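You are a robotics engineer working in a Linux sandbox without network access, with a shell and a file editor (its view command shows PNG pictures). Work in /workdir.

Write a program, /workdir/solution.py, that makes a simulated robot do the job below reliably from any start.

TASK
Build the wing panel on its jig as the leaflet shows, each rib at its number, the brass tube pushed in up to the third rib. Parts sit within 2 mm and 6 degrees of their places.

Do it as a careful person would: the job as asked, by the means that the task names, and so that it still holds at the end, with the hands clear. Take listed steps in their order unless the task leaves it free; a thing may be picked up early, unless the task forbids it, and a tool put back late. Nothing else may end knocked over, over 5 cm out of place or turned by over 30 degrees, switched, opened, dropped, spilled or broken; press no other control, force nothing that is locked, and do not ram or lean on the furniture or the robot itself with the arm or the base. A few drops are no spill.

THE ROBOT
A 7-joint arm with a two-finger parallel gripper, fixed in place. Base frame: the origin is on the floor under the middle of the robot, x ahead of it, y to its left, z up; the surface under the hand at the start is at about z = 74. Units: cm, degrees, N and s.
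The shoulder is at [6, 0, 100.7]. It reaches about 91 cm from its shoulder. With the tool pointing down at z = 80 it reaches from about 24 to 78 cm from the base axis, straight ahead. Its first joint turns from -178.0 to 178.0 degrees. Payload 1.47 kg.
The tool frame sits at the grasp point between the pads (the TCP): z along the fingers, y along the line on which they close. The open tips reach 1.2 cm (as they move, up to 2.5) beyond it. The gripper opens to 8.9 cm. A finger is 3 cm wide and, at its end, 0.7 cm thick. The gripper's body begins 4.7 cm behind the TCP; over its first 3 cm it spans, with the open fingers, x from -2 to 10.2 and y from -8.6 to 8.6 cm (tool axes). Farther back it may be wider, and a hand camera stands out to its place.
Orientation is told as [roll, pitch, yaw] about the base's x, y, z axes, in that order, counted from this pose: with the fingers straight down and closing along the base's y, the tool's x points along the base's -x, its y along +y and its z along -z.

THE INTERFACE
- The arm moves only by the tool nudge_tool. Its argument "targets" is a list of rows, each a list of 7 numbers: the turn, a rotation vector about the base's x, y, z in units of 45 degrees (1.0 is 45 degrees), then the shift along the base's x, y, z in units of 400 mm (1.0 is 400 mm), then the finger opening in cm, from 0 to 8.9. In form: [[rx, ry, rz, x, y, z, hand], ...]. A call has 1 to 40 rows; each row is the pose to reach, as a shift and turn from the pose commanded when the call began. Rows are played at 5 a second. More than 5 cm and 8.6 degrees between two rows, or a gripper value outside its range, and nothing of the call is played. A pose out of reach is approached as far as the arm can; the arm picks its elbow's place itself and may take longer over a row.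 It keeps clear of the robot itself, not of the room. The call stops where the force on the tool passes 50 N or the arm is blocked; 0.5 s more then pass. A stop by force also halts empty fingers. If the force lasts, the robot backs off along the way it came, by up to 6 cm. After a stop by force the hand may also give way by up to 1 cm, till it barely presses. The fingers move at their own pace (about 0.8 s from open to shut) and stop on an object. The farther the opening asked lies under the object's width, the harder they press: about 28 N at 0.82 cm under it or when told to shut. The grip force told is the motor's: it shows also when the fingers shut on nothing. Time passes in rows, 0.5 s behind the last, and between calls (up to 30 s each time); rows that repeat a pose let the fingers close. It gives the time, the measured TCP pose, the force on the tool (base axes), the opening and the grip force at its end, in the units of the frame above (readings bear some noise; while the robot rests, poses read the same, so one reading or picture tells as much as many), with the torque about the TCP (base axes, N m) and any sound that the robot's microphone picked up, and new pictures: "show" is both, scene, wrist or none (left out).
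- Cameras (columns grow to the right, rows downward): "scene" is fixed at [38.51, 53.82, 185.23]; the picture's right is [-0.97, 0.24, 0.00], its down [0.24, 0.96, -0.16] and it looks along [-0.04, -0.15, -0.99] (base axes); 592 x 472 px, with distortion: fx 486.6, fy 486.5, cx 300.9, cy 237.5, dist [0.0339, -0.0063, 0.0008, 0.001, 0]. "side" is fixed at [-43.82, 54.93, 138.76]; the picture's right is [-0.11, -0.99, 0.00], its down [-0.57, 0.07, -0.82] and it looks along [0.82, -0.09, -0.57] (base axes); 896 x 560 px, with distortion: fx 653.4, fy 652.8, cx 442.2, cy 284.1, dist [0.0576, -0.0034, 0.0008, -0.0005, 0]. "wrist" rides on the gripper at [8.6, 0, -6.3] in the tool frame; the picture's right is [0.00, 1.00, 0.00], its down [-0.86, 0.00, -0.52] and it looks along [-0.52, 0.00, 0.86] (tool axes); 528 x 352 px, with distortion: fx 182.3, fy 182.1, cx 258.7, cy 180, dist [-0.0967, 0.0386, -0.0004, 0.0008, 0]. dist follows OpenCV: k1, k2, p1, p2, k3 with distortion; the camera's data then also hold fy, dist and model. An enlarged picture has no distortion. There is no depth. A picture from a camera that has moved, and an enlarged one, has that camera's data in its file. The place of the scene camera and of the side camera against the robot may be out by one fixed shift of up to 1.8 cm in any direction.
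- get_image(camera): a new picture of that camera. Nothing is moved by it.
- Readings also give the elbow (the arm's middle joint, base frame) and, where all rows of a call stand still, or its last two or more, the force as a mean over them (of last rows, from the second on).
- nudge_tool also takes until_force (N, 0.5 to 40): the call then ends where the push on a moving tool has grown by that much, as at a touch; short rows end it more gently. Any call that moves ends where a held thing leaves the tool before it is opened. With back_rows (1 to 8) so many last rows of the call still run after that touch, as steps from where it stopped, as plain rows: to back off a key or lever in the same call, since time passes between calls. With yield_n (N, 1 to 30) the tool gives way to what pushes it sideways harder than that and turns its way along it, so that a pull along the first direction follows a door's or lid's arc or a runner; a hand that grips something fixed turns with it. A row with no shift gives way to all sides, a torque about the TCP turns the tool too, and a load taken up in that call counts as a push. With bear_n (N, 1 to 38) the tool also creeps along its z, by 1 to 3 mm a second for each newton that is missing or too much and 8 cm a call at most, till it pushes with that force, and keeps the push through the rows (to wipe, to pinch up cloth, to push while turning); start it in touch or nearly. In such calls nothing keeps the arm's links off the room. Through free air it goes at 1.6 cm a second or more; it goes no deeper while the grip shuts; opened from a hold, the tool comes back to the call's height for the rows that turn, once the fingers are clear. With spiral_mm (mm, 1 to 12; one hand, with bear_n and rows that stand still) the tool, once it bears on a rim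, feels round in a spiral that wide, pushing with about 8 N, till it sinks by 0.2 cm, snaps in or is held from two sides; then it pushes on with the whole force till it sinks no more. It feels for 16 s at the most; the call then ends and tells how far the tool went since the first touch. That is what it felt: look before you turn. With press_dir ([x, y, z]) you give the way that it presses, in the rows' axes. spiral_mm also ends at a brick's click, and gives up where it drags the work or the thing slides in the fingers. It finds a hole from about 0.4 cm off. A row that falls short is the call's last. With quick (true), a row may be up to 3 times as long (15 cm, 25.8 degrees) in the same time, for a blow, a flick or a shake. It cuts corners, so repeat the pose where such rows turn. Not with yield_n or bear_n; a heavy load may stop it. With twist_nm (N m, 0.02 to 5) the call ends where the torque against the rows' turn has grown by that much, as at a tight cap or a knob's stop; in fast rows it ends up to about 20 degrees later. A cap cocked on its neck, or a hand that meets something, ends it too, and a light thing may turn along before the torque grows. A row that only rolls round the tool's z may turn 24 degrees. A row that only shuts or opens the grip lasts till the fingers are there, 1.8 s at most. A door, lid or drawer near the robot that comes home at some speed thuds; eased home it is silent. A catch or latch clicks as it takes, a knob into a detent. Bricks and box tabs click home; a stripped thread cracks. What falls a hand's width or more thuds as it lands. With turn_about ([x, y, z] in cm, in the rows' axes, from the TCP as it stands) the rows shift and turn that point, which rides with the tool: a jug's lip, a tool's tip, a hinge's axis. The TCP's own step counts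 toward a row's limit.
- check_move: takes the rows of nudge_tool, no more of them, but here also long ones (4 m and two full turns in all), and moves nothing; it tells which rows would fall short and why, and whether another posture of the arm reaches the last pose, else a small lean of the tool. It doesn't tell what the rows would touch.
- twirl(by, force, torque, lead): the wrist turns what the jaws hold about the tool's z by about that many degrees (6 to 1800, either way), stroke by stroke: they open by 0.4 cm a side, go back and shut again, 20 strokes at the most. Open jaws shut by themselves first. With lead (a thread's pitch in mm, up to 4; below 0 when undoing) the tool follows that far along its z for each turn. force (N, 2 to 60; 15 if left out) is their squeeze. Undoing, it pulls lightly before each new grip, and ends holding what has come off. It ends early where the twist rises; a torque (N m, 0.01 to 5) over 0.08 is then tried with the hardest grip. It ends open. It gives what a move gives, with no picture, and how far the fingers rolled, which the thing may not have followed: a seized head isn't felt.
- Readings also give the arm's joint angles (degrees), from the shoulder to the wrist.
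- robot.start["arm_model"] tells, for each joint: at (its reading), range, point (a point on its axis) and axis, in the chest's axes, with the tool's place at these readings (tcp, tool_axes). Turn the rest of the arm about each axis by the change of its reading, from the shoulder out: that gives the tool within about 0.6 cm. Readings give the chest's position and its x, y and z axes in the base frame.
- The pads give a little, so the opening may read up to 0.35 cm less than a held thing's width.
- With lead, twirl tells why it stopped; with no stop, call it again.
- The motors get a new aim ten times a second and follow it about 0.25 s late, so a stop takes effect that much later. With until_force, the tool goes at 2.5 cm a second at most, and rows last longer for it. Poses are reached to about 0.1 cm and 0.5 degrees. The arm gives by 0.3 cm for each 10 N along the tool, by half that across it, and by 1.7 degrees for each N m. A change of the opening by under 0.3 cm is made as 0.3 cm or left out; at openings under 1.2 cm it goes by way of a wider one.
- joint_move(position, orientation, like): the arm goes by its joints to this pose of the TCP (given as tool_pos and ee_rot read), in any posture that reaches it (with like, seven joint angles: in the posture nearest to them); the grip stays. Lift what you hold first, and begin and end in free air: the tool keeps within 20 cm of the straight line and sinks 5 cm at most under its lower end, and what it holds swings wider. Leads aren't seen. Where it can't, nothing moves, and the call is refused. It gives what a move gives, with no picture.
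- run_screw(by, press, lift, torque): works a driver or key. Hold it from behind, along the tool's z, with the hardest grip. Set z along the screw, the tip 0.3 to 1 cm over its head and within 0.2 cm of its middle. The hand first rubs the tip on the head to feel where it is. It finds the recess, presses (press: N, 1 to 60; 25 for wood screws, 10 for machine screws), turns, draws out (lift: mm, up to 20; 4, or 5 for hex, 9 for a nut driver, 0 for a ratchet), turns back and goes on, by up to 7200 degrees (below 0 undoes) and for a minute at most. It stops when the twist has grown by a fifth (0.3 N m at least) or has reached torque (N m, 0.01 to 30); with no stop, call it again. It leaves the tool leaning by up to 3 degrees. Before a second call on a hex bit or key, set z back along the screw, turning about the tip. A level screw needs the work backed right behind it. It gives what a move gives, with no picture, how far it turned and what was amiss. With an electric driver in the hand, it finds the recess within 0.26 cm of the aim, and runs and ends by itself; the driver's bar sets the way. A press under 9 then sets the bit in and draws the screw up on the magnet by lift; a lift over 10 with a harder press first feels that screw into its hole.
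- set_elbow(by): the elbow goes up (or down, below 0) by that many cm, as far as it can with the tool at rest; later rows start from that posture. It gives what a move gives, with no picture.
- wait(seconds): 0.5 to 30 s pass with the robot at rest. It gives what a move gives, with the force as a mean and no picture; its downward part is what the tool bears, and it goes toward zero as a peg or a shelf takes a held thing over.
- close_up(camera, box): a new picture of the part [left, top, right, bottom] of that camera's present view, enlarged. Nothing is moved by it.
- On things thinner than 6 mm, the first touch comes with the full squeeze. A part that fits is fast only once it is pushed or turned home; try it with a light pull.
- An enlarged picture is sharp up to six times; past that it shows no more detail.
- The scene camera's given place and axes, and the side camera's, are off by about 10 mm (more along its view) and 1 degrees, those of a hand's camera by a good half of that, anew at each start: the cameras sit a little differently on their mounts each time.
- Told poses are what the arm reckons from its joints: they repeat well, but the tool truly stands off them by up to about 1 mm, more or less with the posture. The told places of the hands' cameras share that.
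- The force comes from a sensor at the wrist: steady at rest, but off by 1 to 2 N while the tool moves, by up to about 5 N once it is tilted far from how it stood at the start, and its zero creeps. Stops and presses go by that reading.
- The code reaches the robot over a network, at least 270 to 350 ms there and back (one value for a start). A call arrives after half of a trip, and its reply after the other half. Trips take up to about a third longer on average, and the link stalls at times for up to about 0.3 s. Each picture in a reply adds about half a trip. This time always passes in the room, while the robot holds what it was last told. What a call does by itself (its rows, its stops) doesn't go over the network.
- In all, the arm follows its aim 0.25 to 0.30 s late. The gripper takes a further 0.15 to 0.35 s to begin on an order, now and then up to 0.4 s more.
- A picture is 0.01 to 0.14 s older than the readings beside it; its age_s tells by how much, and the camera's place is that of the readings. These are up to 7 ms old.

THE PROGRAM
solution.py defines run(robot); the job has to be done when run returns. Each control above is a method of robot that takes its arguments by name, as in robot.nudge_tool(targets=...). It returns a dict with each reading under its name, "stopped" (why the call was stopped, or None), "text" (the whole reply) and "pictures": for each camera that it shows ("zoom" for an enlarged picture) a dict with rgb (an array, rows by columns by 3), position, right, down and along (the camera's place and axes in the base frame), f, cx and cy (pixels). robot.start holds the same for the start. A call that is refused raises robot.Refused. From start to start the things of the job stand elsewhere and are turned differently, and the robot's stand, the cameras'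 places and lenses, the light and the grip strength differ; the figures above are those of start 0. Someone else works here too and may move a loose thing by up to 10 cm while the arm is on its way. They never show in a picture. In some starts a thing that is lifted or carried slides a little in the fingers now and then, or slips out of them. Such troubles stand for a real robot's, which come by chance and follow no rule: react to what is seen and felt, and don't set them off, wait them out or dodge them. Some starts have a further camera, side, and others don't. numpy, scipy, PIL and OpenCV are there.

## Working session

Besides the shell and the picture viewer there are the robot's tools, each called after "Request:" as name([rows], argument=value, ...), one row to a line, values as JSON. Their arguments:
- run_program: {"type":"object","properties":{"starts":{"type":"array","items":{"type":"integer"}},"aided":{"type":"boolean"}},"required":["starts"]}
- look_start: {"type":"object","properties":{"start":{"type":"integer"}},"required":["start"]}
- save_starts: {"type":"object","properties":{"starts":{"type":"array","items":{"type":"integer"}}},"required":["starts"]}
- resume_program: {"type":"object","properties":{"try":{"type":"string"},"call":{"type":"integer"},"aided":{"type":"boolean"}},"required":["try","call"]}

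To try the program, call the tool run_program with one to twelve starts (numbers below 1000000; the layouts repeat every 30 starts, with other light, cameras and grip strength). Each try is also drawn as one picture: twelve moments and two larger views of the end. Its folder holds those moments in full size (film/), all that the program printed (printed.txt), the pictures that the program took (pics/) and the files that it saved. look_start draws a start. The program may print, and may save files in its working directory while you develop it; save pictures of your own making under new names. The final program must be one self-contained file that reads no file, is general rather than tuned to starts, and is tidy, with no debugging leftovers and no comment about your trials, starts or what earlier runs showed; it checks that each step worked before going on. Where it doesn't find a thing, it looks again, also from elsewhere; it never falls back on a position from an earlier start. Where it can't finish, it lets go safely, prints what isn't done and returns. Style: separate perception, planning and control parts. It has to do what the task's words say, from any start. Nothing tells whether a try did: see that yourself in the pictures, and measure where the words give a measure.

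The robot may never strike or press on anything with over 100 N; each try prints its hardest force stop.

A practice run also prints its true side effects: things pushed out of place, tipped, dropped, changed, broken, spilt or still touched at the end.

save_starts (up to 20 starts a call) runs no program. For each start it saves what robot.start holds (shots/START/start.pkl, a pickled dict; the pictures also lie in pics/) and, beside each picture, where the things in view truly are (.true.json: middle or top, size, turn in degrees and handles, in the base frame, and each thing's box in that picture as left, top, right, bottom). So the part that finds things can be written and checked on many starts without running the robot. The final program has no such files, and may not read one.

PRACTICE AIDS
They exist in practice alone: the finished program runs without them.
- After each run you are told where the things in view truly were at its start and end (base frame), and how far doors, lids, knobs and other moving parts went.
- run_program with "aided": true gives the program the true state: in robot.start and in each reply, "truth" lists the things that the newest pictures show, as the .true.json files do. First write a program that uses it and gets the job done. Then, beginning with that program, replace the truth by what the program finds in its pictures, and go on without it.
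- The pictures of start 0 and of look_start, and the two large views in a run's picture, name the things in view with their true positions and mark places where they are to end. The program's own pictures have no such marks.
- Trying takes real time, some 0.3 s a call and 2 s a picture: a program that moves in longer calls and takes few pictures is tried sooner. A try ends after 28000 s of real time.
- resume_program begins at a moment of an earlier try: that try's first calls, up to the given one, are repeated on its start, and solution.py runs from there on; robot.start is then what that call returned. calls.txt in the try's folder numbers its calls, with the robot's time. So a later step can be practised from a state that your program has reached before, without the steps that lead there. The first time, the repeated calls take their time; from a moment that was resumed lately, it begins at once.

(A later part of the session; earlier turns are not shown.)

```bash
cd /workdir && cat src/80_job.py; cat dev/hook.py dev/aid.py dev/full.py dev/drop.py
```

```text
# ======================================================================================
# Handling
# ======================================================================================

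# From how far a part is brought slowly to its seat.
RUN_UP = {"rib": 1.2, "mount": 2.2, "servo": 1.9, "spar": 1.3, "stringer": 1.3}
MOST_PROBES = 18
BUTT = np.array([JIG.least[0], SPAR_LINE + TUBE_HOLE[0], 1.2])      # the spot that is touched to gauge x


class Fitter:
    """Picks parts up and sets them down."""

    def __init__(self, pilot, parts):
        self.pilot, self.parts = pilot, parts
        self.arm, self.planner = pilot.arm, pilot.planner
        self.biases = {}            # for each kind of part, where its seat was felt, against where it was seen
        self.regrips = 0            # how often the tube was put back for not being in line

    # ---------------------------------------------------------------- taking hold

    def sight_closely(self, part):
        """Measures a part from right over it."""
        level = np.abs(part.pose[2, :3]) < 0.7
        spread = np.r_[np.where(level, 0.15, 0.04), (2, 2, 2) if part.kind in SMALL else (0.2, 0.2, 0.3)]
        if part.kind == "rib":
            spread[1] = 0.05
        fit = fit_part(self.pilot.near_views(part, part.pose), part, part.pose, spread, surroundings(self.parts, part))
        if fit.match < 0.35 or displacement(part, fit.pose, part.pose) > 0.7:
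            part.trace, part.pose = part.pose, None
            raise Trouble("it is no longer where it was")
        part.trace = part.pose = fit.pose

    def reach_for(self, move):
        """Brings the fingers down to the part."""
        arm, part = self.arm, move.part
        self.pilot.travel(move.grasp.tool(part.pose))
        if move.action != "straighten":
            self.sight_closely(part)
        tool = move.grasp.tool(part.pose)
        arm.set_fingers(move.opening)
        arm.follow([raised(drawn_back(tool, 3.2), max(0.0, arm.aim[2, 3] - tool[2, 3] - 3.2))], 2.0, rest=0)
        arm.settle(drawn_back(tool, 3.2))
        if arm.follow([drawn_back(tool, 0.5 * move.grasp.shallow)], 0.35, guard=4) and move.grasp.shallow:
            met = not arm.follow([drawn_back(tool, -0.6)], 0.1, guard=3)
            arm.follow([drawn_back(arm.aim, 0.06 if met else 0.5)], 0.1)
        if arm.tool[2, 3] > tool[2, 3] + 0.3:
            arm.follow([drawn_back(arm.aim, 3.2)], 1.0)
            part.pose = None
            raise Trouble("the fingers met something")

    def grip(self, move):
        arm, pilot, part, grasp = self.arm, self.pilot, move.part, move.grasp
        arm.set_fingers(max(0.0, grasp.width - 1.5))
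        if abs(arm.width - grasp.width) > 0.15 + 0.2 * grasp.width:
            arm.set_fingers(move.opening)
            arm.follow([drawn_back(arm.aim, 3.2)], 1.0)
            part.pose = None
            raise Trouble("the fingers missed it")
        pilot.held, pilot.hold = part, squared(inverse(arm.tool) @ grasp.gripped(part.pose), inverse(grasp.grip))
        part.pose, part.visited, part.done = None, (*part.visited, part.pose), False

    def let_go(self):
        pilot, part = self.pilot, self.pilot.held
        opening, _ = self.planner.widest_opening(part, raised(self.arm.tool, 0.3), self.arm.width, (1.0, 0.7, 0.45))
        part.trace = part.pose = nearest_twin(part, self.arm.tool @ pilot.hold)
        pilot.held = None
        self.arm.set_fingers(opening)

    # ---------------------------------------------------------------- setting down

    def feel(self, goal, run_up, guard):
        """Goes down to the goal and on, till it touches. Returns how far the tool fell short of the goal,
        and the sideways push on it."""
        arm = self.arm
        if arm.width < arm.opening + 0.12:
            raise Slip("the fingers are empty")
        arm.settle(raised(goal, run_up))
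        before = arm.force
        arm.follow([raised(goal, -1)], 0.15, guard=guard)
        return arm.tool[2, 3] - goal[2, 3], (arm.force - before)[:2]

    def feel_into(self, place, run_up, guard, first, span):
        """Lowers the held part to the place, trying beside it where it doesn't go in. Returns
        how far beside it the place was found, or None."""
        felt = []
        while len(felt) < MOST_PROBES and (probe := next_probe(felt, first, span)) is not None:
            goal = shift(*probe) @ place @ inverse(self.pilot.hold)
            short, push = self.feel(goal, run_up, guard)
            if short < 0.33:
                return probe + 0.03 * np.clip(push, -2, 2)
            felt.append((probe, short, push))
            self.arm.follow([raised(goal, run_up)], 0.6, rest=0)
        return None

    def seat(self, target):
        pilot, part = self.pilot, self.pilot.held
        pilot.travel(raised(target, RUN_UP[part.kind]) @ inverse(pilot.hold))
        span = (0 if is_free_to_slide(part) else 4, 4)
        bias = self.biases.get(part.kind, np.zeros(2)) * np.sign(span)
        found = self.feel_into(pilot.jig_offset() @ target, RUN_UP[part.kind], 6, bias, span)
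        if found is None:
            raise Trouble("it did not go in")
        self.biases[part.kind] = np.clip((bias + found) / 2, -0.1, 0.1)
        self.let_go()

    def lay(self, target):
        goal = target @ inverse(self.pilot.hold)
        self.pilot.travel(raised(goal, 1.5))
        if self.feel_into(target, 1.5, 4, np.zeros(2), (2, 0)) is None:
            self.feel(goal, 1.5, 4)
        self.let_go()

    def unload(self):
        """Lays down what is in the fingers: on a proper rest if it can, else on the open mat."""
        pilot, part, arm = self.pilot, self.pilot.held, self.arm
        frame = arm.tool @ pilot.hold
        if part.kind == "tube" and carry(frame, part.shape.most)[0] > station(0) - 1 and displacement(part, frame, part.seat) < 10:
            arm.follow([shift(x=station(0) - 1 - carry(frame, part.shape.most)[0]) @ arm.aim], 0.5)
        self.lay(self.planner.way_out(part, frame, pilot.hold, arm.width))

    # ---------------------------------------------------------------- the tube

    def butt(self, tool):
        """Touches the jig's side with the tube's tip, or with the shut fingers. Returns how much sooner
        than at that pose of the tool it is met."""
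        arm, before = self.arm, shift(x=-0.7) @ tool
        self.pilot.travel(before)
        if not self.pilot.held:
            arm.set_fingers(0)
        if not arm.follow([before], 0.4, guard=4):
            raise Trouble("the fingers met something")
        arm.follow([shift(x=0.5) @ tool], 0.06, guard=3)
        short = tool[0, 3] - arm.tool[0, 3]
        arm.follow([shift(x=-0.7) @ arm.aim], 0.3, rest=0)
        if abs(short) > 0.42:
            raise Trouble("the jig's side was not where it should be")
        return short

    def thread(self, target):
        """Feeds the tube through W1 and W2 by sight. If it rubs, the ribs tilt and drag the rods along."""
        pilot, arm, tube, rib = self.pilot, self.arm, self.pilot.held, self.parts[1]
        half = tube.shape.most[0]
        pilot.hold = self.planner.rolled(pilot.hold, shift(BUTT[0] - 0.7 - half, BUTT[1], SAFE_HEIGHT))
        pilot.hold = pilot.hold @ shift(x=self.butt(shift(*BUTT) @ shift(x=-half) @ inverse(pilot.hold)))
        tip, hole = carry(pilot.hold, (half, 0, 0)), carry(rib.seat, (0, *TUBE_HOLE))
        for x in (BUTT[0] - 0.7, hole[0] - 2.5):
            arm.follow([shift(x - half, *hole[1:]) @ inverse(pilot.hold)], 0.6)
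        for distance in (1.1, 0.8, 0.5):
            arm.steer(tip, hole - (distance, 0, 0), 3)
            view = pilot.eye.close(hole, 0.5)
            offset = hole_offset(view, rib, tube, view.tool @ pilot.hold)
            if (offset is None or np.abs(offset[1:]).max() > 0.3) and self.regrips < 2:
                self.regrips += 1
                raise Trouble("it is not in line with the hole")
            if offset is not None:
                change = (carry(arm.tool, tip) + offset - hole) * (0, 1, 1)
                hole += change
                arm.follow([shift(*change) @ arm.aim], rest=0)
        if not arm.steer(tip, (target[0, 3] + half, *hole[1:]), 3):
            raise Trouble("it did not go through the holes")
        self.let_go()

    def push_home(self, tube):
        """Pushes the tube's end with the shut fingers, by measure: a push up to a stop would tilt W3."""
        def pushing(spot):
            return pinch(spot - np.array([FINGER_WIDTH / 2, 0, 0.5]), hand(180), 0).grip

        arm = self.arm
        short = self.butt(pushing(BUTT + (0, 2.9, 0)))
        goal = shift(x=-short - 0.04) @ pushing(landmarks(tube, tube.seat)[0])
        behind = shift(x=tube.pose[0, 3] - tube.seat[0, 3] - 0.7) @ goal
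        arm.follow([shift(x=min(0.0, behind[0, 3] - arm.aim[0, 3])) @ arm.aim, behind], 0.5)
        arm.steer((0, 0, 0), goal[:3, 3], 3)
        arm.follow([shift(x=-1) @ arm.aim], 0.5)

    # ---------------------------------------------------------------- whole moves

    def shove(self, move):
        arm, part = self.arm, move.part
        way = (landmarks(part, move.target) - landmarks(part, part.pose))[1] * (1, 1, 0)
        arm.follow([shift(*way) @ arm.aim], 0.4, guard=6)
        arm.follow([shift(*-0.3 * unit(way)) @ arm.aim], 0.3, rest=0)
        part.trace = move.target

    def carry_out(self, move):
        self.reach_for(move)
        if move.action == "shove":
            return self.shove(move)
        self.grip(move)
        if move.action == "straighten":
            self.arm.follow([raised(self.arm.aim, -0.5)], 0.1, guard=4)
            return self.let_go()
        self.arm.follow([raised(self.arm.aim, 1.2)], 0.4, rest=0)
        return {"seat": self.seat, "thread": self.thread, "lay": self.lay}[move.action](move.target)


# ======================================================================================
# The job
# ======================================================================================

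STEPS_PER_PART = 25


class Job:
    def __init__(self, robot):
        self.parts = make_parts()
        self.pilot = Pilot(robot, self.parts)
        self.scout = Scout(robot, self.pilot, self.parts)
        self.fitter = Fitter(self.pilot, self.parts)
        self.steps, self.failures = Counter(), Counter()
        self.shaken = False         # whether something may have upset what is already seated

    def next_part(self):
        """The first part that isn't in place; but what lies astray on the jig is taken off before it."""
        undone = [part for part in self.parts if not part.done]
        return next(itertools.chain(filter(is_astray, reversed(undone)), undone), None)

    def next_move(self, part):
        """The best move that the arm can make; after failures, a later one."""
        skipped = self.failures[part] % 6
        moves = filter(self.pilot.can_do, itertools.islice(self.pilot.planner.moves(part), 40))
        moves = list(itertools.islice(moves, skipped + 1))
        if not moves:
            part.trace, part.pose = part.pose, None
            raise Trouble("no way was found to take hold of it")
        return moves[skipped % len(moves)]

    def advance(self, part):
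        """Takes one step toward seating the part, and looks at what came of it."""
        self.pilot.unwind()
        for lost in self.parts:
            if lost.pose is None and (lost is part or lost.trace is not None):
                self.scout.find(lost)
        if self.shaken:
            self.scout.review()
            self.shaken = False
        elif is_threaded(part):
            self.fitter.push_home(part)
            self.scout.inspect([part])
        else:
            self.make(self.next_move(part))

    def make(self, move):
        part, before = move.part, move.part.pose
        self.shaken = move.action in ("straighten", "thread") or part.done or is_astray(part)
        self.fitter.carry_out(move)
        if move.action in ("lay", "shove"):
            self.scout.find(part)
            if displacement(part, part.pose, before) < 0.3 and gap(part.pose, before)[1] < 10:
                raise Trouble("it has not moved")
        elif move.action != "thread":
            self.scout.inspect([part])
            self.shaken |= part is self.scout.of_kind("rib")[-1]

    def recover(self, part, trouble):
        """Empties the hand after a trouble, and forgets the poses that are now in doubt."""
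        pilot, held = self.pilot, self.pilot.held
        print(f"{part.name}: {trouble}")
        self.failures[part] += not isinstance(trouble, Slip)
        if held:
            try:
                if not isinstance(trouble, Slip):
                    self.fitter.unload()
            except Slip:
                pass
            frame = pilot.arm.tool @ pilot.hold
            if pilot.held:
                held.trace = laid(held, pose(axes=frame[:3, :3]), *landmarks(held, frame)[1, :2])
            pilot.held, held.pose, self.shaken = None, None, True
        elif self.failures[part] % 3 == 0:
            for other in pilot.planner.unplaced(part):
                if other.kind in SMALL:
                    other.trace, other.pose = other.pose, None

    def build(self):
        self.scout.sight_jig()
        self.scout.calibrate()
        self.scout.survey()
        while part := self.next_part():
            self.steps[part] += 1
            if self.steps[part] > STEPS_PER_PART:
                raise Trouble(f"the {part.name} could not be fitted")
            try:
                self.advance(part)
            except Trouble as trouble:
                self.recover(part, trouble)
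            if all(part.done for part in self.parts):
                self.scout.review()

    def withdraw(self):
        if self.pilot.held:
            self.fitter.unload()
        if self.pilot.planner.shoulder is not None:
            self.pilot.travel(self.pilot.planner.clear_pose())


def run(robot):
    job = Job(robot)
    for step in (job.build, job.withdraw):
        try:
            step()
        except Trouble as trouble:
            print(f"Stopped: {trouble}.")
    undone = [part.name for part in job.parts if not part.done]
    print("Not in place: " + ", ".join(undone) if undone else "The wing panel is built.")

# ---------------- development harness (not part of the final program)
import pickle as _pk, os as _os, sys as _sys, time as _time
np.set_printoptions(suppress=True, linewidth=220, precision=2)
_seen = []
def watch(truth):
    if _job is None or _job.pilot.planner.shoulder is None: return
    for t in truth:
        if not all(k in t for k in ('size', 'tilt', 'centre')) or t['name'] in ('wing board',): continue
        c = np.array(t['centre'], float); L = round(max(t['size']), 1)
        same = [o for o in _seen if o['name'] == t['name'] and abs(o['L'] - L) < .35]
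        o = min(same, key=lambda o: np.linalg.norm(o['c'] - c), default=None)
        if o is None or (len(same) < 2 and ('spar' in t['name'] or 'stringer' in t['name']) and np.linalg.norm(o['c'] - c) > 1.5 and sum(x['name'] == t['name'] for x in truth) > 1):
            _seen.append(dict(name=t['name'], L=L, c=c, tilt=t['tilt'])); continue
        d = np.linalg.norm(o['c'] - c)
        if d > .135 or abs(o['tilt'] - t['tilt']) >= 2:
            B = inverse(_job.pilot.arm.board)
            if not _job.pilot.held or (d < 1.0 and _job.pilot.held.kind != 'tube') or (t['name'] != 'joiner tube' and _job.pilot.held.kind == 'tube'): dbg('  WATCH', t['name'], L, carry(B, o['c']).round(2), '->', carry(B, c).round(2), 'tilt', o['tilt'], '->', t['tilt'])
            o.update(c=c, tilt=t['tilt'])
_job = None
class Spy:
    def __init__(s, robot, n=0):
        s._r = robot; s.start = robot.start; s.Refused = robot.Refused; s.n = n; s.clock = 0; s.last = None; s.truth = None
    def __getattr__(s, name):
        f = getattr(s._r, name)
        def call(**kw):
            s.n += 1; r = f(**kw); s.clock = r.get('clock', s.clock)
            if 'tool_pos' in r: s.last = {k: v for k, v in r.items() if k != 'pictures'}
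            if r.get('truth'): s.truth = r['truth']; watch(r['truth'])
            for l in r['text'].split('\n'):
                if ('stopped' in l and 'as much as was asked' not in l) or 'sound' in l or 'heard' in l or ('reach' in l and 'every row' not in l) or 'fall short' in l: dbg('  !!', l[:200])
            return r
        return call
_log = open('debug.txt', 'w'); _spy = None; _fits = []
def dbg(*a): print(f'[{_spy.n if _spy else 0}]', *a, file=_log, flush=True)
_print = print
def print(*a, **k):
    if 'file' in k or str(a[0]).startswith(('undone', 'GAVE', 'Stopped')): _print(*a, **k)
    if 'file' not in k: dbg('PRINT', *a)
def _pv(v):
    if not hasattr(v, 'vid'):
        _pv.k = getattr(_pv, 'k', 0) + 1; v.vid = _pv.k
        _os.makedirs('views', exist_ok=True); cv2.imwrite(f'views/{v.vid}.png', v.image.astype(np.uint8), [cv2.IMWRITE_PNG_COMPRESSION, 1])
    d = {k: x for k, x in v.__dict__.items() if k not in ('image', 'screens')}
    d['screens'] = [(_sn(s), f) for s, f in v.screens]
    return d
_names = {}
def _sn(s):
    for k, x in globals().items():
        if x is s: return k
    return _names.get(id(s), '?')
_fit0 = fit_shape; _quiet = 0
def fit_shape(views, shape, guess, spread, bodies=(), **kw):
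    f = _fit0(views, shape, guess, spread, bodies, **kw); fr = _sys._getframe(1); who = fr.f_code.co_name
    if who == '<genexpr>': who = fr.f_back.f_code.co_name
    if who in ('fit_widening', 'fit_ends'): who = who[4:8] + '/' + fr.f_back.f_back.f_code.co_name
    if not _quiet and who not in ('find_jig', 'name_ribs', 'best_pose', 'fit_apart', '<listcomp>', 'max'):
        _fits.append(dict(who=who, views=[_pv(v) for v in views], shape=_sn(shape), guess=guess, spread=spread, bodies=[(_sn(s), x) for s, x in bodies], pose=f.pose))
        dbg(f'  fit#{len(_fits)-1}', who, _sn(shape), 'd', step_of(inverse(guess) @ f.pose), 'm', round(f.match, 2), f.count)
    return f
_lo0 = locate
def locate(views, part, guess, bodies):
    global _quiet
    t = _time.process_time(); _quiet += 1
    try: f = _lo0(views, part, guess, bodies)
    finally: _quiet -= 1
    _fits.append(dict(who='locate', views=[_pv(v) for v in views], shape=_sn(part.shape), part=part.name, guess=guess, spread=None, bodies=[(_sn(s), x) for s, x in bodies], pose=guess if f is None else f))
    dbg(f'  fit#{len(_fits)-1} locate', part.name, 'guess', step_of(guess).round(1), '->', None if f is None else step_of(f).round(1), 't', round(_time.process_time() - t, 1)); return f
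_si0 = Silhouettes.__init__
def _si(s, views, part, bodies):
    if not _quiet:
        _fits.append(dict(who='search', views=[_pv(v) for v in views], part=part.name, bodies=[(_sn(x), y) for x, y in bodies])); dbg(f'  fit#{len(_fits)-1} search', part.name)
    _si0(s, views, part, bodies)
Silhouettes.__init__ = _si
_fo0 = Arm.follow
def _follow(s, poses, stride=4.0, guard=None, rest=1, **kw):
    r = _fo0(s, poses, stride, guard, rest, **kw)
    if (guard and not r) or np.abs(s.force).max() > 3: dbg('  move', 'ok' if r else 'TOUCH', 'at', s.tool[:3, 3], 'togo', poses[-1][:3, 3] - s.tool[:3, 3], 'f', s.force.round(1), 'w', s.width)
    return r
Arm.follow = _follow
_co0 = Fitter.carry_out
def _carry_out(s, m):
    t = m.grasp.tool(m.part.pose)
    dbg('MOVE', m.part.name, m.action if m.action == 'seat' else f'{m.action} to {step_of(m.target).round(1)}', 'from', step_of(m.part.pose).round(1), 'grip', m.grasp.grip[:3, 3].round(1), 'hd', round(split_heading(t)[0]), 'tilt', split_heading(t)[1].round(), 'op', round(m.opening, 1))
    return _co0(s, m)
Fitter.carry_out = _carry_out
_in0 = Job.advance
def _advance(s, part):
    checkpoint(s, f'{s.parts.index(part)}_{s.steps[part]}'); dbg('==', part.name, 'step', s.steps[part], 'clock', _spy.clock, 'cpu', round(_time.process_time()), 'joints', np.round(s.pilot.arm.joints)); _in0(s, part)
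Job.advance = _advance
_su0 = Scout.survey
def _survey(s):
    checkpoint(_job, 'cal'); _su0(s); show_state(_job)
Scout.survey = _survey
def checkpoint(job, tag):
    a = job.pilot.arm; p = job.pilot
    _pk.dump(dict(n=_spy.n, start={k: v for k, v in _spy.start.items()} if tag == 'cal' or not _os.path.exists('cp_cal.pkl') else 'cp_cal', board=a.board, aim=a._aim, opening=a.opening, mount=p.eye.mount, last=_spy.last,
                  parts=[(x.pose, x.trace, x.done) for x in job.parts], held=job.parts.index(p.held) if p.held else None, hold=p.hold, shaken=job.shaken, biases=job.fitter.biases), open(f'cp_{tag}.pkl', 'wb'))
    _pk.dump(_fits, open('fits.pkl', 'wb'))
    with open('cps.txt', 'a') as f: f.write(f'{tag} {_spy.n}\n')
def make_job(robot, cp=None):
    global _spy, _job
    _spy = Spy(robot)
    if cp:
        d = _pk.load(open('/workdir/runs/' + cp + '.pkl', 'rb')); _spy.n = d['n']
        _spy.start = _pk.load(open('/workdir/runs/' + cp.split('/')[0] + '/cp_cal.pkl', 'rb'))['start'] if d['start'] == 'cp_cal' else d['start']
    job = _job = Job(_spy); p = job.pilot
    for x in job.parts: _names.setdefault(id(x.shape), x.name)
    if cp:
        p.set_board(d['board']); p.arm._aim = d['aim']; p.arm.opening = d['opening']; p.eye.mount = d['mount']
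        p.arm._read(d['last']); _spy.last = d['last']
        for x, v in zip(job.parts, d['parts']): x.pose, x.trace, x.done = v
        job.shaken, job.fitter.biases = d['shaken'], d['biases']
        if d['held'] is not None: p.held, p.hold = job.parts[d['held']], d['hold']
    return job
def show_state(job):
    p = job.pilot
    dbg('board', step_of(p.arm.board), 'mount', step_of(inverse(p.eye.told_mount) @ p.eye.mount), 'shoulder', p.planner.shoulder)
    dbg('   ', *[f'{x.name}: {None if x.pose is None else step_of(x.pose).round(1)[:6 if x.kind in SMALL else 2]};' for x in job.parts])
def guarded(job, f):
    try: f()
    except Trouble as t: print('Stopped', t)
    except Exception:
        import traceback; dbg(traceback.format_exc()); _print('CRASH', traceback.format_exc()[-100:])
    finally: checkpoint(job, 'end')
    print('undone:', [x.name for x in job.parts if not x.done][:4])
_ho0 = hole_offset
def hole_offset(*a):
    r = _ho0(*a); dbg('  HOLE', r); return r
_bu0 = Fitter.butt
def _butt(s, t):
    r = _bu0(s, t); dbg('  BUTT', round(r, 3)); return r
Fitter.butt = _butt
# logs the truth beside what the program believes; changes nothing
_TN={'rib':'panel rib','spar':'spruce spar','stringer':'carbon stringer','mount':'servo mount','servo':'aileron servo','tube':'joiner tube'}
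def true_of(job, part, frame):
    c=carry(job.pilot.arm.board@frame,(part.shape.least+part.shape.most)/2); L=np.ptp(part.shape.corners,axis=0).max()
    T=[t for t in (_spy.truth or []) if t['name']==_TN[part.kind] and abs(max(t['size'])-L)<.35]
    if not T: return None,None
    t=min(T,key=lambda t:np.linalg.norm(t['centre']-c))
    return (np.array(t['centre'])-c)@(job.pilot.arm.board@frame)[:3,:3],t
def _tell(tag, part, frame):
    if frame is None: frame=part.seat; tag+=' (lost)'
    d,t=true_of(_job,part,frame)
    if d is not None: dbg('  TRUTH',tag,part.name,d.round(2),'tilt',t['tilt'],'yaw',t['yaw'],'ft',t['foot_top_z'],'at',carry(inverse(_job.pilot.arm.board),t['centre']).round(1))
def _wrap(cls,name,after):
    f=getattr(cls,name)
    def g(s,*a):
        try: return f(s,*a)
        finally: after(s,*a)
    setattr(cls,name,g)
_wrap(Fitter,'grip',lambda s,m:s.pilot.held and _tell('gripped',s.pilot.held,s.arm.tool@s.pilot.hold))
_wrap(Pilot,'jig_offset',lambda s:s.held and _tell('in hand',s.held,s.arm.tool@s.hold))
_wrap(Fitter,'sight_closely',lambda s,p:_tell('sighted',p,p.pose))
_wrap(Scout,'examine',lambda s,p,g:_tell('examined',p,p.pose))
_wrap(Scout,'inspect',lambda s,ps:[_tell('inspected '+('OK' if p.done else 'BAD'),p,p.pose) for p in ps])
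STEPS_PER_PART=12
def run(robot):
    job = make_job(robot)
    guarded(job, lambda: (job.build(), job.withdraw()))
# forced drops in motion, for testing the recovery
_start = int(_os.getcwd().split('start')[-1]); _rng = np.random.default_rng(_start)
_drops = {p.name: int(_rng.integers(1, 9)) for p in make_parts() if _rng.random() < 0.6}
_tr0 = Pilot.travel; _pl0 = Arm._play; _k = [None]
def _play(s, goals, **o):
    if _k[0] is None or len(goals) < 5: return _pl0(s, goals, **o)
    k = min(_k[0], len(goals) - 2); _k[0] = None
    rows = s._rows(goals[:k + 3])
    for r in rows[k:]: r[6] = float(s.width + 0.8)
    dbg('FORCED drop', _job.pilot.held.name, 'row', k, 'at', step_of(inverse(s.board) @ goals[k] @ _job.pilot.hold).round(1))
    s._read(s.robot.nudge_tool(targets=rows)); s._aim = s._measured; s.set_fingers(0)
    raise Slip('it slipped out of the fingers')
Arm._play = _play
def _travel(s, goal):
    if s.held and s.held.name in _drops:
        poses = s._way(goal); s.arm.follow(poses[:1], 1.5, rest=0); _k[0] = _drops.pop(s.held.name)
    try: return _tr0(s, goal)
    finally: _k[0] = None
Pilot.travel = _travel
def run(robot):
    job = make_job(robot)
    def go():
        job.scout.sight_jig(); job.scout.calibrate(); job.scout.survey()
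        while part := job.next_part():
            job.steps[part] += 1
            if job.steps[part] > 13:
                print('GAVE UP', part.name); break
            try: job.advance(part)
            except Trouble as t: job.recover(part, t)
            if all(p.done for p in job.parts): job.scout.review()
        job.withdraw()
    guarded(job, go)
```

```bash
cd /workdir && cat src/35_find.py; cat dev/u6.py dev/u3.py dev/seg.sh
```

```text
# ======================================================================================
# Perception: finding things
# ======================================================================================

def plane_grid(x0, x1, y0, y1, z, cell):
    x, y = np.meshgrid(np.arange(x0, x1, cell), np.arange(y0, y1, cell))
    return np.dstack([x, y, np.full_like(x, z)])


def is_green(colours):
    red, green, blue = np.moveaxis(colours, -1, 0)
    return (green - red > 0.1 * (green + red + 10)) & (green > 0.95 * blue)


def find_board(views):
    """The board's rough pose in the base frame, from the green of its mat."""
    grid = plane_grid(-70.0, 130.0, -130.0, 130.0, MAT_HEIGHT, 1.0)
    evidence = sum(view.within(grid) * (2.0 * is_green(view.colours(view.project(grid))) - 1) for view in views)
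    patch = plane_grid(-55.0, 56.0, -55.0, 56.0, 0.0, 1.0)
    best_score, best = -np.inf, None
    for yaw in range(-180, 180, 3):
        x, y, _ = np.moveaxis(carry(turn("z", -yaw), patch), -1, 0)
        mat = (np.abs(x) < 45) & (np.abs(y) < 17) & ~((np.abs(x) < 19.5) & (y > -3.5))
        template = np.where(mat, 1.0, -0.7 * ((np.abs(x) < 49) & (np.abs(y) < 21)))
        scores = cv2.filter2D(evidence.astype(np.float32), -1, template.astype(np.float32), borderType=cv2.BORDER_CONSTANT)
        scores[grid @ turn("z", yaw)[:3, 1] < 20] = -np.inf      # the noses point to the robot's side
        cell = np.unravel_index(scores.argmax(), scores.shape)
        if scores[cell] > best_score:
            best_score, best = scores[cell], shift(*grid[cell]) @ turn("z", yaw)
    return best


def find_jig(view, guess):
    """Fits the jig to one picture, from a guess that may be some centimetres off."""
    plate = Shape(JIG.prisms[:1], 0.5)
    fits = [fit_shape([view], plate, guess @ shift(x, y), (1.2, 1.2, 1.0, 1, 1, 2))
            for x, y in ((0, 0), (2.5, 0), (-2.5, 0), (0, 2.5), (0, -2.5))]
    fits = [fit_shape([view], JIG, fit.pose, (0.2, 0.2, 0.2, 0.5, 0.5, 0.5)) for fit in fits]
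    return max(fits, key=lambda fit: fit.match)


def calibrate(sightings, mount, level):
    """The camera's true pose on the tool and the board's correction, from pairs of a view and
    the jig's pose in it. `level` is the correction of the board's height, found by touch."""
    scans = [EdgeScan([view], JIG, jig, (), np.zeros(6)) for view, jig in sightings]
    marks = [scan.marks(np.zeros(scan.count), 0.7) for scan in scans]

    def unpack(values):
        return mount @ motion(values[:6]), motion(np.r_[values[6:8], level, 0, 0, values[8]])

    def misfit(values):
        camera, board = unpack(values)
        return np.concatenate([weights * (scan.offsets(view.camera @ inverse(view.tool @ camera) @ board) - found)
                               for (view, _), scan, (found, weights) in zip(sightings, scans, marks)])

    rough = least_squares(misfit, np.zeros(9))
    return unpack(least_squares(misfit, rough.x, loss="cauchy", f_scale=0.7).x)


def name_ribs(sightings, ribs):
    """Tells by their outlines which rib stands where. `sightings` maps a stand to its views."""
    found = {}
    for x, views in sightings.items():
        fits = [fit_shape(views, rib.shape, shift(x, STAND_LINE, STAND_FLOOR), resting_play(rib), FURNITURE)
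                for rib in ribs]
        fit, rib = max(zip(fits, ribs), key=lambda pair: pair[0].match)
        if fit.match > max(0.55, found[rib].match if rib in found else 0):
            found[rib] = fit
    return {rib: fit.pose for rib, fit in found.items()}


def scan_rack(view):
    """The rods on the rack, as pairs of kind and rough pose."""
    grid = plane_grid(-10.0, 10.0, -16.4, -4.6, RACK_TOP + 0.4, 0.05)
    colours = np.median(view.colours(view.project(grid)), axis=1)
    labels, count = ndimage.label(ndimage.binary_opening(~is_green(colours), np.ones(7)))
    rods = []
    for label in range(1, count + 1):
        red, _, blue = np.median(colours[labels == label], axis=0)
        kind, side = ("spar", 0.6) if red > 1.3 * blue and red > 90 else ("stringer", 0.5)
        rods.append((kind, shift(0, grid[labels == label, 0, 1].mean(), RACK_TOP + side / 2)))
    return rods


def ground_points(view):
    """Where the line of sight through every second pixel of an enlarged picture meets the ground."""
    u, v = np.meshgrid(np.arange(0, view.size[0], 2), np.arange(0, view.size[1], 2))
    rays = np.dstack([(np.dstack([u, v]) - view.centre) / view.focal, np.ones(u.shape)]) @ view.camera[:3, :3].T
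    eye = view.camera[:3, 3]
    hits = [eye + rays * (level - eye[2]) / np.minimum(rays[..., 2:], -0.05) for level in (TABLE_Z, 0.0, JIG_TOP)]
    points, levels = hits[0], np.full(u.shape, TABLE_Z)
    for hit, level in zip(hits[1:], (0.0, JIG_TOP)):
        there = ground_height(hit[..., 0], hit[..., 1]) == level
        points[there], levels[there] = hit[there], level
    return points, levels


def likeness(view, kind, bodies):
    """For every second pixel: 1 where it may show a part of that kind, below 0 where it
    shows something else, and 0 where a known body is in the way."""
    points, levels = ground_points(view)
    free = view.sees(points.reshape(-1, 3), bodies).reshape(levels.shape)
    off_board = (np.abs(points[..., :2]) - BOARD.most[:2]).max(axis=2)
    free &= (np.abs(off_board - 0.4) > 0.8) & (points[..., 0] < BENCH_END) & (points[..., 1] > TABLE.least[1])
    scale = view.focal[0] / 2 / np.median(np.linalg.norm(points - view.camera[:3, 3], axis=2))      # cells in a cm
    free = ndimage.binary_erosion(free, iterations=1 + int(0.1 * scale), border_value=1)
    colours = cv2.GaussianBlur(view.image, (0, 0), 0.8)[::2, ::2]
    red, green, blue = np.moveaxis(colours, -1, 0)
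    foreign = (levels == 0) & ~is_green(colours)
    warmth = np.log((red + 12) / (blue + 12))
    for level in (TABLE_Z, JIG_TOP):
        here = free & (levels == level)
        if here.any():
            change = np.log((colours + 12) / (np.median(colours[here], axis=0) + 12))
            tinted, dark = np.ptp(change, axis=2) > 0.2, change.mean(axis=2) < -0.5
            foreign |= here & (tinted | dark & (level == TABLE_Z or kind == "stringer"))
    if kind == "servo":
        values = np.where(warmth < -0.3, 1.0, 0.2)
    elif kind == "stringer":
        values = np.where((warmth < 0.25) & (colours.max(axis=2) < 130), 1.0, -0.3)
    else:
        values = np.where(warmth > 0.15, 1.0, -0.3)
    values = np.where(foreign, values, np.where((levels == TABLE_Z) & (kind in WOODEN), -0.05, -1.0)) * free
    broad = cv2.morphologyEx(np.uint8(values > 0), cv2.MORPH_OPEN, np.ones((int(4 * scale),) * 2, np.uint8))
    return cv2.GaussianBlur(np.where(broad, -0.3, values), (0, 0), 0.6)


class Silhouettes:
    """Finds rough poses at which a part covers what looks like it in all views."""

    def __init__(self, views, part, bodies):
        self.views, self.part = views, part
        self.maps = [likeness(view, part.kind, bodies) for view in views]
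        self.dice = np.random.default_rng(0)
        shape = part.shape
        self.size, self.middle = shape.most - shape.least, (shape.most + shape.least) / 2
        strewn = shape.least + self.size * self.dice.random((400, 3))
        self.inner = strewn[shape.contains(strewn)][:70] - self.middle

    def votes(self, points):
        """Each view's word on each point."""
        sunk = points[..., 2] < ground_height(points[..., 0], points[..., 1]) - 0.15
        for view, values in zip(self.views, self.maps):
            cells = np.rint(view.project(points) / 2).astype(int)
            inside = ((cells >= 0) & (cells < values.shape[::-1])).all(axis=-1)
            cells[~inside] = 0
            yield np.where(sunk, -1.0, values[cells[..., 1], cells[..., 0]] * inside)

    def agreement(self, frame):
        return np.mean(list(self.votes(carry(frame, self.inner + self.middle))))

    def _scores(self, places, axes):
        points = places[:, None] + self.inner @ axes.transpose(0, 2, 1)
        faces = self.size.min() / self.size
        areas = [np.abs(np.einsum("nij,ni->nj", axes, unit(view.camera[:3, 3] - places))) @ faces for view in self.views]
        cover = np.mean([area * votes.mean(axis=1) for area, votes in zip(areas, self.votes(points))], axis=0)
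        return cover - 0.01 * places[:, 2]

    def _seeds(self, cells, count):
        """Poses that lay the part's long side through two of the cells, or through one."""
        first, second = cells[self.dice.integers(len(cells), size=(2, count))]
        apart = np.linalg.norm(second - first, axis=1, keepdims=True)
        paired = (apart > 0.15 * self.size.max()) & (apart < self.size.max())
        along = unit(np.where(paired, second - first, self.dice.normal(size=(count, 3)) * (1, 1, 0.3)))
        across = unit(np.cross(along, self.dice.normal(size=(count, 3))))
        axes = np.roll(np.stack([along, across, np.cross(along, across)], axis=2), self.size.argmax(), axis=2)
        return np.where(paired, (first + second) / 2, first) + along * self.dice.normal(size=(count, 1)) * self.size.max() / 8, axes

    def poses(self, avoided=()):
        """Unlike poses, the best first, away from the avoided places."""
        cells = np.vstack([plane_grid(-BENCH_END, BENCH_END, -18.5, 24.0, z, 0.3).reshape(-1, 3) for z in np.arange(-1.3, 7, 0.4)])
        cells = cells[self.views[0].within(cells) | self.views[-1].within(cells)]
        values = np.mean(list(self.votes(cells)), axis=0)
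        for place in avoided:
            values[np.linalg.norm(cells[:, :2] - place[:2], axis=1) < 3] = 0
        if values.max(initial=0) < 0.25:
            return []
        places, axes = self._seeds(cells[values > 0.65 * values.max()], 6000)
        chosen = np.argsort(-self._scores(places, axes))[:80]
        places, axes = places[chosen], axes[chosen]
        shifts = 0.3 + self.size / 25
        turns = np.minimum(30, 40 / np.sqrt((self.size ** 2).sum() - self.size ** 2))
        for scale in np.geomspace(1.5, 0.12, 14):
            steps = self.dice.normal(size=(len(places), 30, 6)) * np.r_[shifts, turns] * scale
            steps[:, 0] = 0
            places = (places[:, None] + steps[..., :3] @ axes.transpose(0, 2, 1)).reshape(-1, 3)
            axes = np.repeat(axes, 30, axis=0) @ Rotation.from_rotvec(steps[..., 3:].reshape(-1, 3), degrees=True).as_matrix()
            scores = self._scores(places, axes)
            chosen = scores.reshape(-1, 30).argmax(axis=1) + np.arange(0, len(places), 30)
            places, axes, scores = places[chosen], axes[chosen], scores[chosen]
        found = []
        for k in np.argsort(-scores):
            frame = nearest_twin(self.part, pose(places[k], axes[k]) @ shift(*-self.middle))
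            if scores[k] > 0.08 and all(np.abs(carry(frame - other, self.part.shape.corners)).max() > 0.7 for other in found):
                found.append(frame)
        return found


def slope_maps(view, border):
    """For eight directions, how near every second pixel lies to a colour step across that direction."""
    smooth = cv2.GaussianBlur(view.image, (0, 0), 1.0)
    across, down = (cv2.Sobel(smooth, cv2.CV_32F, *order, scale=1 / 8) for order in ((1, 0), (0, 1)))
    whole = (across ** 2 + down ** 2).mean(axis=2)
    maps = []
    for angle in np.arange(8) * np.pi / 8:
        power = ((np.cos(angle) * across + np.sin(angle) * down) ** 2).mean(axis=2)
        edge = (power / (whole + EdgeScan.FAINT ** 2)) ** 3
        maps.append(np.pad(cv2.GaussianBlur(edge.astype(np.float32), (0, 0), 2.5)[::2, ::2], border))
    return np.array(maps)


def slide_outline(view, maps, shape, guess, reach):
    """Slides a small shape's edges over the picture, by up to `reach` cells of its slope maps.
    Returns the best score, and where the shape's origin then is."""
    eye = carry(inverse(guess), view.camera[:3, 3])
    chosen = np.flatnonzero(np.any(shape.outline(eye), axis=0))
    chosen = chosen[::1 + len(chosen) // 160]
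    points = shape.points[chosen]
    chosen = chosen[~shape.hides(points + 0.03 * unit(eye - points), eye)]
    pixels = view.project(carry(guess, shape.points[chosen]))
    along = view.project(carry(guess, shape.points[chosen] + shape.strides[chosen])) - pixels
    sector = np.rint(np.arctan2(-along[:, 0], along[:, 1]) * 8 / np.pi).astype(int) % 8
    u, v = np.rint(np.clip(pixels, 0, view.size - 2) / 2).astype(int).T + reach
    down, across = np.mgrid[-reach:reach:2, -reach:reach:2].reshape(2, -1)
    cells = np.ravel_multi_index((sector, v, u), maps.shape) + (down * maps.shape[2] + across)[:, None]
    scores = maps.ravel()[cells].mean(axis=1)
    best = scores.argmax()
    depth = carry(inverse(view.camera), guess[:3, 3])[2]
    return scores[best], guess[:3, 3] + view.camera[:3, :2] @ (across[best], down[best]) * 2 * depth / view.focal[0]


def best_turning(views, shape, place, turnings, bodies, reach=50):
    """The best fit of a small shape that lies near the place, turned about as one of the turnings."""
    maps = [slope_maps(view, reach) for view in views]
    ranked = []
    for axes in turnings:
        resting = ground_height(*place[:2]) - carry(axes, shape.points)[:, 2].min()
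        guess = shift(*place[:2], resting if place[2] < resting + 1.6 else place[2]) @ axes
        scores, points = zip(*(slide_outline(view, slopes, shape, guess, reach) for view, slopes in zip(views, maps)))
        ranked.append((sum(scores), shift(*crossing(views, points, np.square(scores) + 1e-6)) @ axes))
    ranked.sort(key=lambda pair: -pair[0])
    spread = np.array((0.2, 0.2, 0.2, 7, 7, 7))
    fits = [fit_apart(views, shape, guess, spread, bodies) for _, guess in ranked[:10]]
    best = max(fits, key=lambda fit: (fit.match - 0.3) * np.sqrt(fit.count))
    return fit_apart(views, shape, best.pose, spread / 2, bodies)


def turnings(part, leaning):
    """The ways in which a small part can lie: on one of its sides, or else leaning."""
    leans = [turn("x", angle) for angle in (-36, -18, 18, 36)] + [turn("y", angle) for angle in (-72, -54, -36, -18, 18, 36, 54, 72)]
    yaws = np.arange(0, 360 if part.kind == "servo" else 180, 10)
    return [turn("z", yaw) @ lean @ turn("x", roll)
            for yaw in yaws for lean in (leans if leaning else [np.eye(4)]) for roll in (0, 90, -90, 180)]


def resting_play(part):
    """How far a part may be from where it is kept or was laid down."""
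    plays = {"rib": (0.08, 0.6, 0.05, 0.3, 0.3, 0.3), "tube": (0.6, 0.1, 0.04, 0, 0.2, 0.5)}
    return plays.get(part.kind, (0.4, 0.15, 0.04, 0, 0.1, 0.7) if part.kind in RODS else (0.3, 0.3, 0.1, 1, 1, 5))


def locate(views, part, guess, bodies):
    """A part's pose in close views of where it is thought to be, or None."""
    silhouettes = Silhouettes(views, part, bodies)

    def worth(fit):
        return fit.match + 0.4 * silhouettes.agreement(fit.pose)

    def fits():
        yield fit_part(views, part, guess, resting_play(part), bodies)
        rough = silhouettes.poses()
        if part.kind in SMALL:
            for leaning in (False, True):
                yield best_turning(views, part.shape, [*rough, guess][0][:3, 3], turnings(part, leaning), bodies)
        elif rough:
            spread = np.r_[0.3, 0.3, 0.3, np.minimum(10, 20 / lever_arms(part.shape))]
            spread[3] *= part.kind == "rib"
            tries = [fit_shape(views, part.shape, frame, spread, bodies, chains=12) for frame in rough[:14]]
            yield fit_part(views, part, max(tries, key=worth).pose, spread / 2, bodies)

    best = Fit(guess)
    for fit in fits():
        best = max(best, fit, key=worth)
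        if best.match > 0.55 and worth(best) > 0.8:
            break
    return grounded(part, nearest_twin(part, best.pose)) if best.match > 0.4 and worth(best) > 0.6 else None


def grounded(part, frame):
    """The pose raised out of the furniture, if it dips into it a little."""
    frames = [shift(z=height) @ frame for height in np.arange(0, 0.4, 0.05)]
    return next((frame for frame in frames if clearance([(part.shape, frame)], FURNITURE, 0.1) > -0.06), frames[0])


class Eye:
    """Takes the hand camera's pictures and places them in the board's frame."""

    def __init__(self, robot, arm):
        self.robot, self.arm = robot, arm
        self.lens = View(robot.start["pictures"]["wrist"])
        self.told_mount = inverse(arm.home) @ self.lens.told
        self.mount = self.told_mount

    def place(self, view):
        view.tool = inverse(self.arm.board) @ view.told @ inverse(self.told_mount)
        view.camera = view.tool @ self.mount
        view.screens = finger_bodies(inverse(self.mount), self.arm.width + 0.2) + [(PALM, inverse(self.mount))]
        return view

    def wide(self):
        return self.place(View(self.robot.get_image(camera="wrist")["pictures"]["wrist"]))

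    def close(self, points, margin=0.8):
        """An enlarged picture of the points."""
        self.lens.camera = self.arm.tool @ self.mount
        points = np.atleast_2d(points)
        points = np.vstack([points + margin * side * axis for axis in np.eye(3) for side in (-1, 1)])
        pixels = self.lens.project(points[self.lens.within(points, 0)])
        if not len(pixels):
            return self.wide()
        middle = (pixels.min(axis=0) + pixels.max(axis=0)) / 2
        half = self.lens.size / 2 * np.clip((np.ptp(pixels, axis=0) / self.lens.size).max(), 1 / 6, 1)
        middle = np.clip(middle, half, self.lens.size - half)
        box = [int(round(value)) for value in (*(middle - half), *(middle + half))]
        return self.place(View(self.robot.close_up(camera="wrist", box=box)["pictures"]["zoom"]))


from plan_test import *
def case(s,k,step,ndone,n=6):
    parts,pl=setup(s)
    for p in parts[:ndone]: p.pose=p.seat; p.done=True
    part=parts[k]; part.pose=motion(np.array(step,float)); print('case',part.name,step)
    for i in range(n):
        und=[p for p in parts if not p.done]
        p=next(itertools.chain(filter(is_astray,reversed(und)),und)); t=time.time(); m=next(pl.moves(p),None)
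        if m is None: print('  NONE',p.name,round(time.time()-t,1)); break
        tool=m.grasp.tool(m.part.pose)
        print("  ",m.part.name,m.action,step_of(m.target).round(1) if m.action!="seat" else "",m.grasp.grip[:3,3].round(1),'w',round(m.grasp.width,1),round(split_heading(tool)[0]),split_heading(tool)[1].round(),round(m.opening,1),m.grasp.shallow,'t',round(time.time()-t,1))
        m.part.pose=m.target; m.part.done=m.action=='seat'
        if part.done or (m.part is part and m.action=='lay'): break
if __name__=='__main__':
    case(1,10,[9,5.4,2.2,-89.4,-4,4],10)
    case(3,5,[-2.6,4.3,3.2,-5.1,-89.7,9.2],5)
    case(5,10,[-.1,5.3,4.7,0,-53,0],10)
    case(2,8,[19.8,2.8,0,0,0,1],8)
    case(2,8,[20,2.8,.15,-1.4,90.1,1],8)
import sys; sys.path.insert(0,'/workdir/dev')
from fv import *
np.set_printoptions(precision=2)
for a in sys.argv[1:]:
    run,k=a.split(':'); f=load('014_start'+run)(int(k)); part=next(p for p in PARTS if p.name==f['name'])
    t=time.time(); g=shift(*f['pose'][:3,3]+(.8,-.7,.4)); p=locate(f['views'],part,g,f['bodies'])
    print(a,part.name,'old',step_of(f['pose']).round(1),'new',None if p is None else step_of(p).round(1),'t %.1f'%(time.time()-t))
#!/bin/bash
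# seg.sh RUN "from-regex" "to-regex"
grep -v WATCH /workdir/runs/$1/debug.txt | awk -v a="$2" -v b="$3" '$0~a{p=1} p&&$0~b{exit} p' | grep -v jig_offset | grep -v "inspected OK" | grep -v "would fall short" | awk '/==|TRUTH|PRINT|!!|MOVE|locate|search|TOUCH|FORCED|HOLE|BUTT|Error|File/' | sed -E 's/ +/ /g; s/\[ /[/g; s/ \]/]/g; s/\. /. /g; s/ cpu [0-9]+//; s/\(1 is at the shoulder\)//; s/; another posture.*//; s/row ([0-9]+, )+/row /' | cut -c1-${W:-170}
```

```bash
cd /workdir && ls runs | tail -30 | tr '\n' ' '; for r in 023_start61 023_start64 023_start69; do echo $r; grep -E "TRUTH (inspected|in hand|gripped|sighted).*(stringer|spar)" runs/$r/debug.txt | sed -E 's/ +/ /g; s/tilt.*at/at/' | tail -22; done; nproc; free -g | head -2
```

```text
017_start3 018_start3 019_start30 019_start31 019_start32 019_start33 019_start34 019_start35 020_start30 020_start31 020_start32 020_start33 020_start34 020_start35 021_start0 021_start1 021_start3 021_start4 021_start8 021_start9 022_start1 022_start4 023_start60 023_start61 023_start62 023_start63 023_start64 023_start66 023_start68 023_start69 023_start61
[1130] TRUTH inspected OK lower spar [-0.02 0.09 0.09] at [-0.1 3.3 3. ]
[1130] TRUTH inspected OK rear stringer [-0.01 0.1 -0. ] at [0. 7.5 3.9]
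[1130] TRUTH inspected OK front stringer [-0.01 0.07 0.02] at [0.1 0.2 4.4]
[1134] TRUTH sighted upper spar [-0.09 0.01 0.09] at [ 0.1 -12.2 1.6]
[1142] TRUTH gripped upper spar [-0.16 -0.03 0.09] at [ 0. -12.3 1.6]
[1146] TRUTH in hand upper spar [-0.06 -0. 0.15] at [-0.1 3.2 8.1]
[1164] TRUTH inspected OK upper spar [-0.04 0.01 0.05] at [-0.1 3.3 4.8]
[1237] TRUTH inspected BAD lower spar [-0.17 -0.06 -0.05] at [-0.1 3.3 3. ]
[1237] TRUTH inspected OK rear stringer [-0.04 0.03 0.08] at [0. 7.5 4. ]
[1237] TRUTH inspected OK front stringer [-0.06 0.01 0.11] at [0.1 0.2 4.5]
[1237] TRUTH inspected OK upper spar [-0.09 0.05 0.07] at [-0.2 3.3 4.8]
[1255] TRUTH inspected OK lower spar [-0.08 0.06 0.08] at [-0.1 3.3 3. ]
[1301] TRUTH inspected OK lower spar [ 0.14 -0.04 -0.02] at [-0.1 3.3 3. ]
[1301] TRUTH inspected OK rear stringer [0.03 0.03 0.01] at [0. 7.5 3.9]
[1301] TRUTH inspected OK front stringer [-0.06 0.08 0.02] at [0. 0.3 4.4]
[1301] TRUTH inspected BAD upper spar [0. 0.06 0.09] at [-0.2 3.3 4.8]
[1313] TRUTH inspected OK upper spar [-0.11 0.07 0.06] at [-0.2 3.3 4.8]
[1358] TRUTH inspected OK lower spar [-0.11 -0.04 -0.02] at [-0.1 3.3 3. ]
[1358] TRUTH inspected OK rear stringer [0. 0.03 0.02] at [0. 7.5 3.9]
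[1358] TRUTH inspected OK front stringer [-0.07 0.08 0.03] at [0. 0.3 4.4]
[1358] TRUTH inspected BAD upper spar [0.02 0.06 0.1 ] at [-0.2 3.3 4.8]
[1370] TRUTH inspected OK upper spar [-0.08 0.07 0.06] at [-0.2 3.3 4.8]
023_start64
[2568] TRUTH inspected OK front stringer [ 0.08 -0. -0. ] at [-0. 0.2 4.4]
[2572] TRUTH sighted upper spar [0.05 0.03 0.11] at [ 0.1 -15.1 1.6]
[2580] TRUTH gripped upper spar [0.05 0.05 0.11] at [ 0.1 -15.1 1.6]
[2584] TRUTH in hand upper spar [0. 0.06 0.07] at [-0. 3.3 8.1]
[2601] TRUTH inspected OK upper spar [ 0.06 -0.01 0.03] at [0.1 3.3 4.8]
[2649] TRUTH inspected BAD (lost) lower spar [-0.02 0.03 0.06] at [-0. 3.3 3. ]
[2649] TRUTH inspected OK rear stringer [ 0.05 -0.01 0. ] at [-0. 7.4 3.9]
[2649] TRUTH inspected OK front stringer [0.06 0.05 0.01] at [-0. 0.2 4.4]
[2649] TRUTH inspected OK upper spar [-0.01 0.02 0.1 ] at [0.1 3.3 4.8]
[2663] TRUTH inspected OK lower spar [0.12 0.04 0.06] at [-0. 3.3 3. ]
[2752] TRUTH inspected OK lower spar [-0.03 0.02 0.05] at [-0. 3.3 3. ]
[2752] TRUTH inspected OK rear stringer [ 0.05 -0.01 0. ] at [-0. 7.4 3.9]
[2752] TRUTH inspected OK front stringer [0.05 0.04 0.01] at [-0. 0.2 4.4]
[2752] TRUTH inspected OK upper spar [-0. 0.02 0.09] at [0.1 3.3 4.8]
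[3006] TRUTH inspected OK lower spar [-0.07 0.01 0.03] at [-0. 3.3 3. ]
[3006] TRUTH inspected OK rear stringer [ 0.05 -0.01 0.11] at [-0. 7.4 4. ]
[3006] TRUTH inspected OK front stringer [0.03 0.05 0.01] at [-0. 0.2 4.4]
[3006] TRUTH inspected OK upper spar [0.04 0.09 0.1 ] at [0.1 3.3 4.8]
[3051] TRUTH inspected OK lower spar [0.04 0.01 0.02] at [-0. 3.3 3. ]
[3051] TRUTH inspected OK rear stringer [ 0.04 -0.01 -0.01] at [-0. 7.4 3.9]
[3051] TRUTH inspected OK front stringer [0. 0.04 0. ] at [-0. 0.2 4.4]
[3051] TRUTH inspected OK upper spar [0.11 0. 0.09] at [0.2 3.3 4.8]
023_start69
[1580] TRUTH inspected OK front stringer [-0.11 0.07 0.03] at [-0.1 0.3 4.4]
[1609] TRUTH inspected OK lower spar [-0.01 0.01 0.1 ] at [-0. 3.3 3. ]
[1609] TRUTH inspected OK rear stringer [-0.11 0.04 0.03] at [-0.1 7.6 3.9]
[1609] TRUTH inspected OK front stringer [-0.09 0.05 0.01] at [-0.1 0.3 4.4]
[1613] TRUTH sighted upper spar [-0.07 -0.05 0.06] at [ -0.1 -15.2 1.6]
[1621] TRUTH gripped upper spar [-0.07 -0.04 0.06] at [ -0.1 -15.2 1.6]
[1625] TRUTH in hand upper spar [-0.13 -0.04 0.13] at [-0. 3.3 8.2]
[1643] TRUTH inspected OK upper spar [-0.09 0.05 0.03] at [-0. 3.3 4.8]
[1718] TRUTH inspected OK lower spar [-0.11 -0.06 -0.04] at [-0. 3.3 3. ]
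[1718] TRUTH inspected OK rear stringer [-0.13 0.04 0.1 ] at [-0.1 7.5 4. ]
[1718] TRUTH inspected OK front stringer [-0.07 -0. 0.07] at [-0. 0.2 4.5]
[1718] TRUTH inspected BAD upper spar [-0.09 0.05 0.06] at [0.1 3.3 4.8]
[1730] TRUTH inspected OK upper spar [-0.08 0.05 0.06] at [0.1 3.3 4.8]
[1782] TRUTH inspected BAD lower spar [-0.14 -0.06 -0.05] at [-0. 3.3 3. ]
[1782] TRUTH inspected OK rear stringer [-0.1 0.05 0. ] at [-0.1 7.5 3.9]
[1782] TRUTH inspected OK front stringer [-0.06 0. -0.02] at [-0.1 0.2 4.4]
[1782] TRUTH inspected OK upper spar [-0.11 0.05 0.07] at [-0. 3.3 4.8]
[1794] TRUTH inspected OK lower spar [-0.15 0.04 0.06] at [-0. 3.3 3. ]
[1841] TRUTH inspected OK lower spar [-0.07 -0.03 -0.01] at [-0. 3.3 3. ]
[1841] TRUTH inspected OK rear stringer [-0.09 0.04 0.02] at [-0.1 7.5 3.9]
[1841] TRUTH inspected OK front stringer [-0.06 0.01 -0.01] at [-0.1 0.2 4.4]
[1841] TRUTH inspected OK upper spar [-0.12 0.06 0.09] at [-0. 3.3 4.8]
2
               total        used        free      shared  buff/cache   available
Mem:               3           0           3           0           0           3
```

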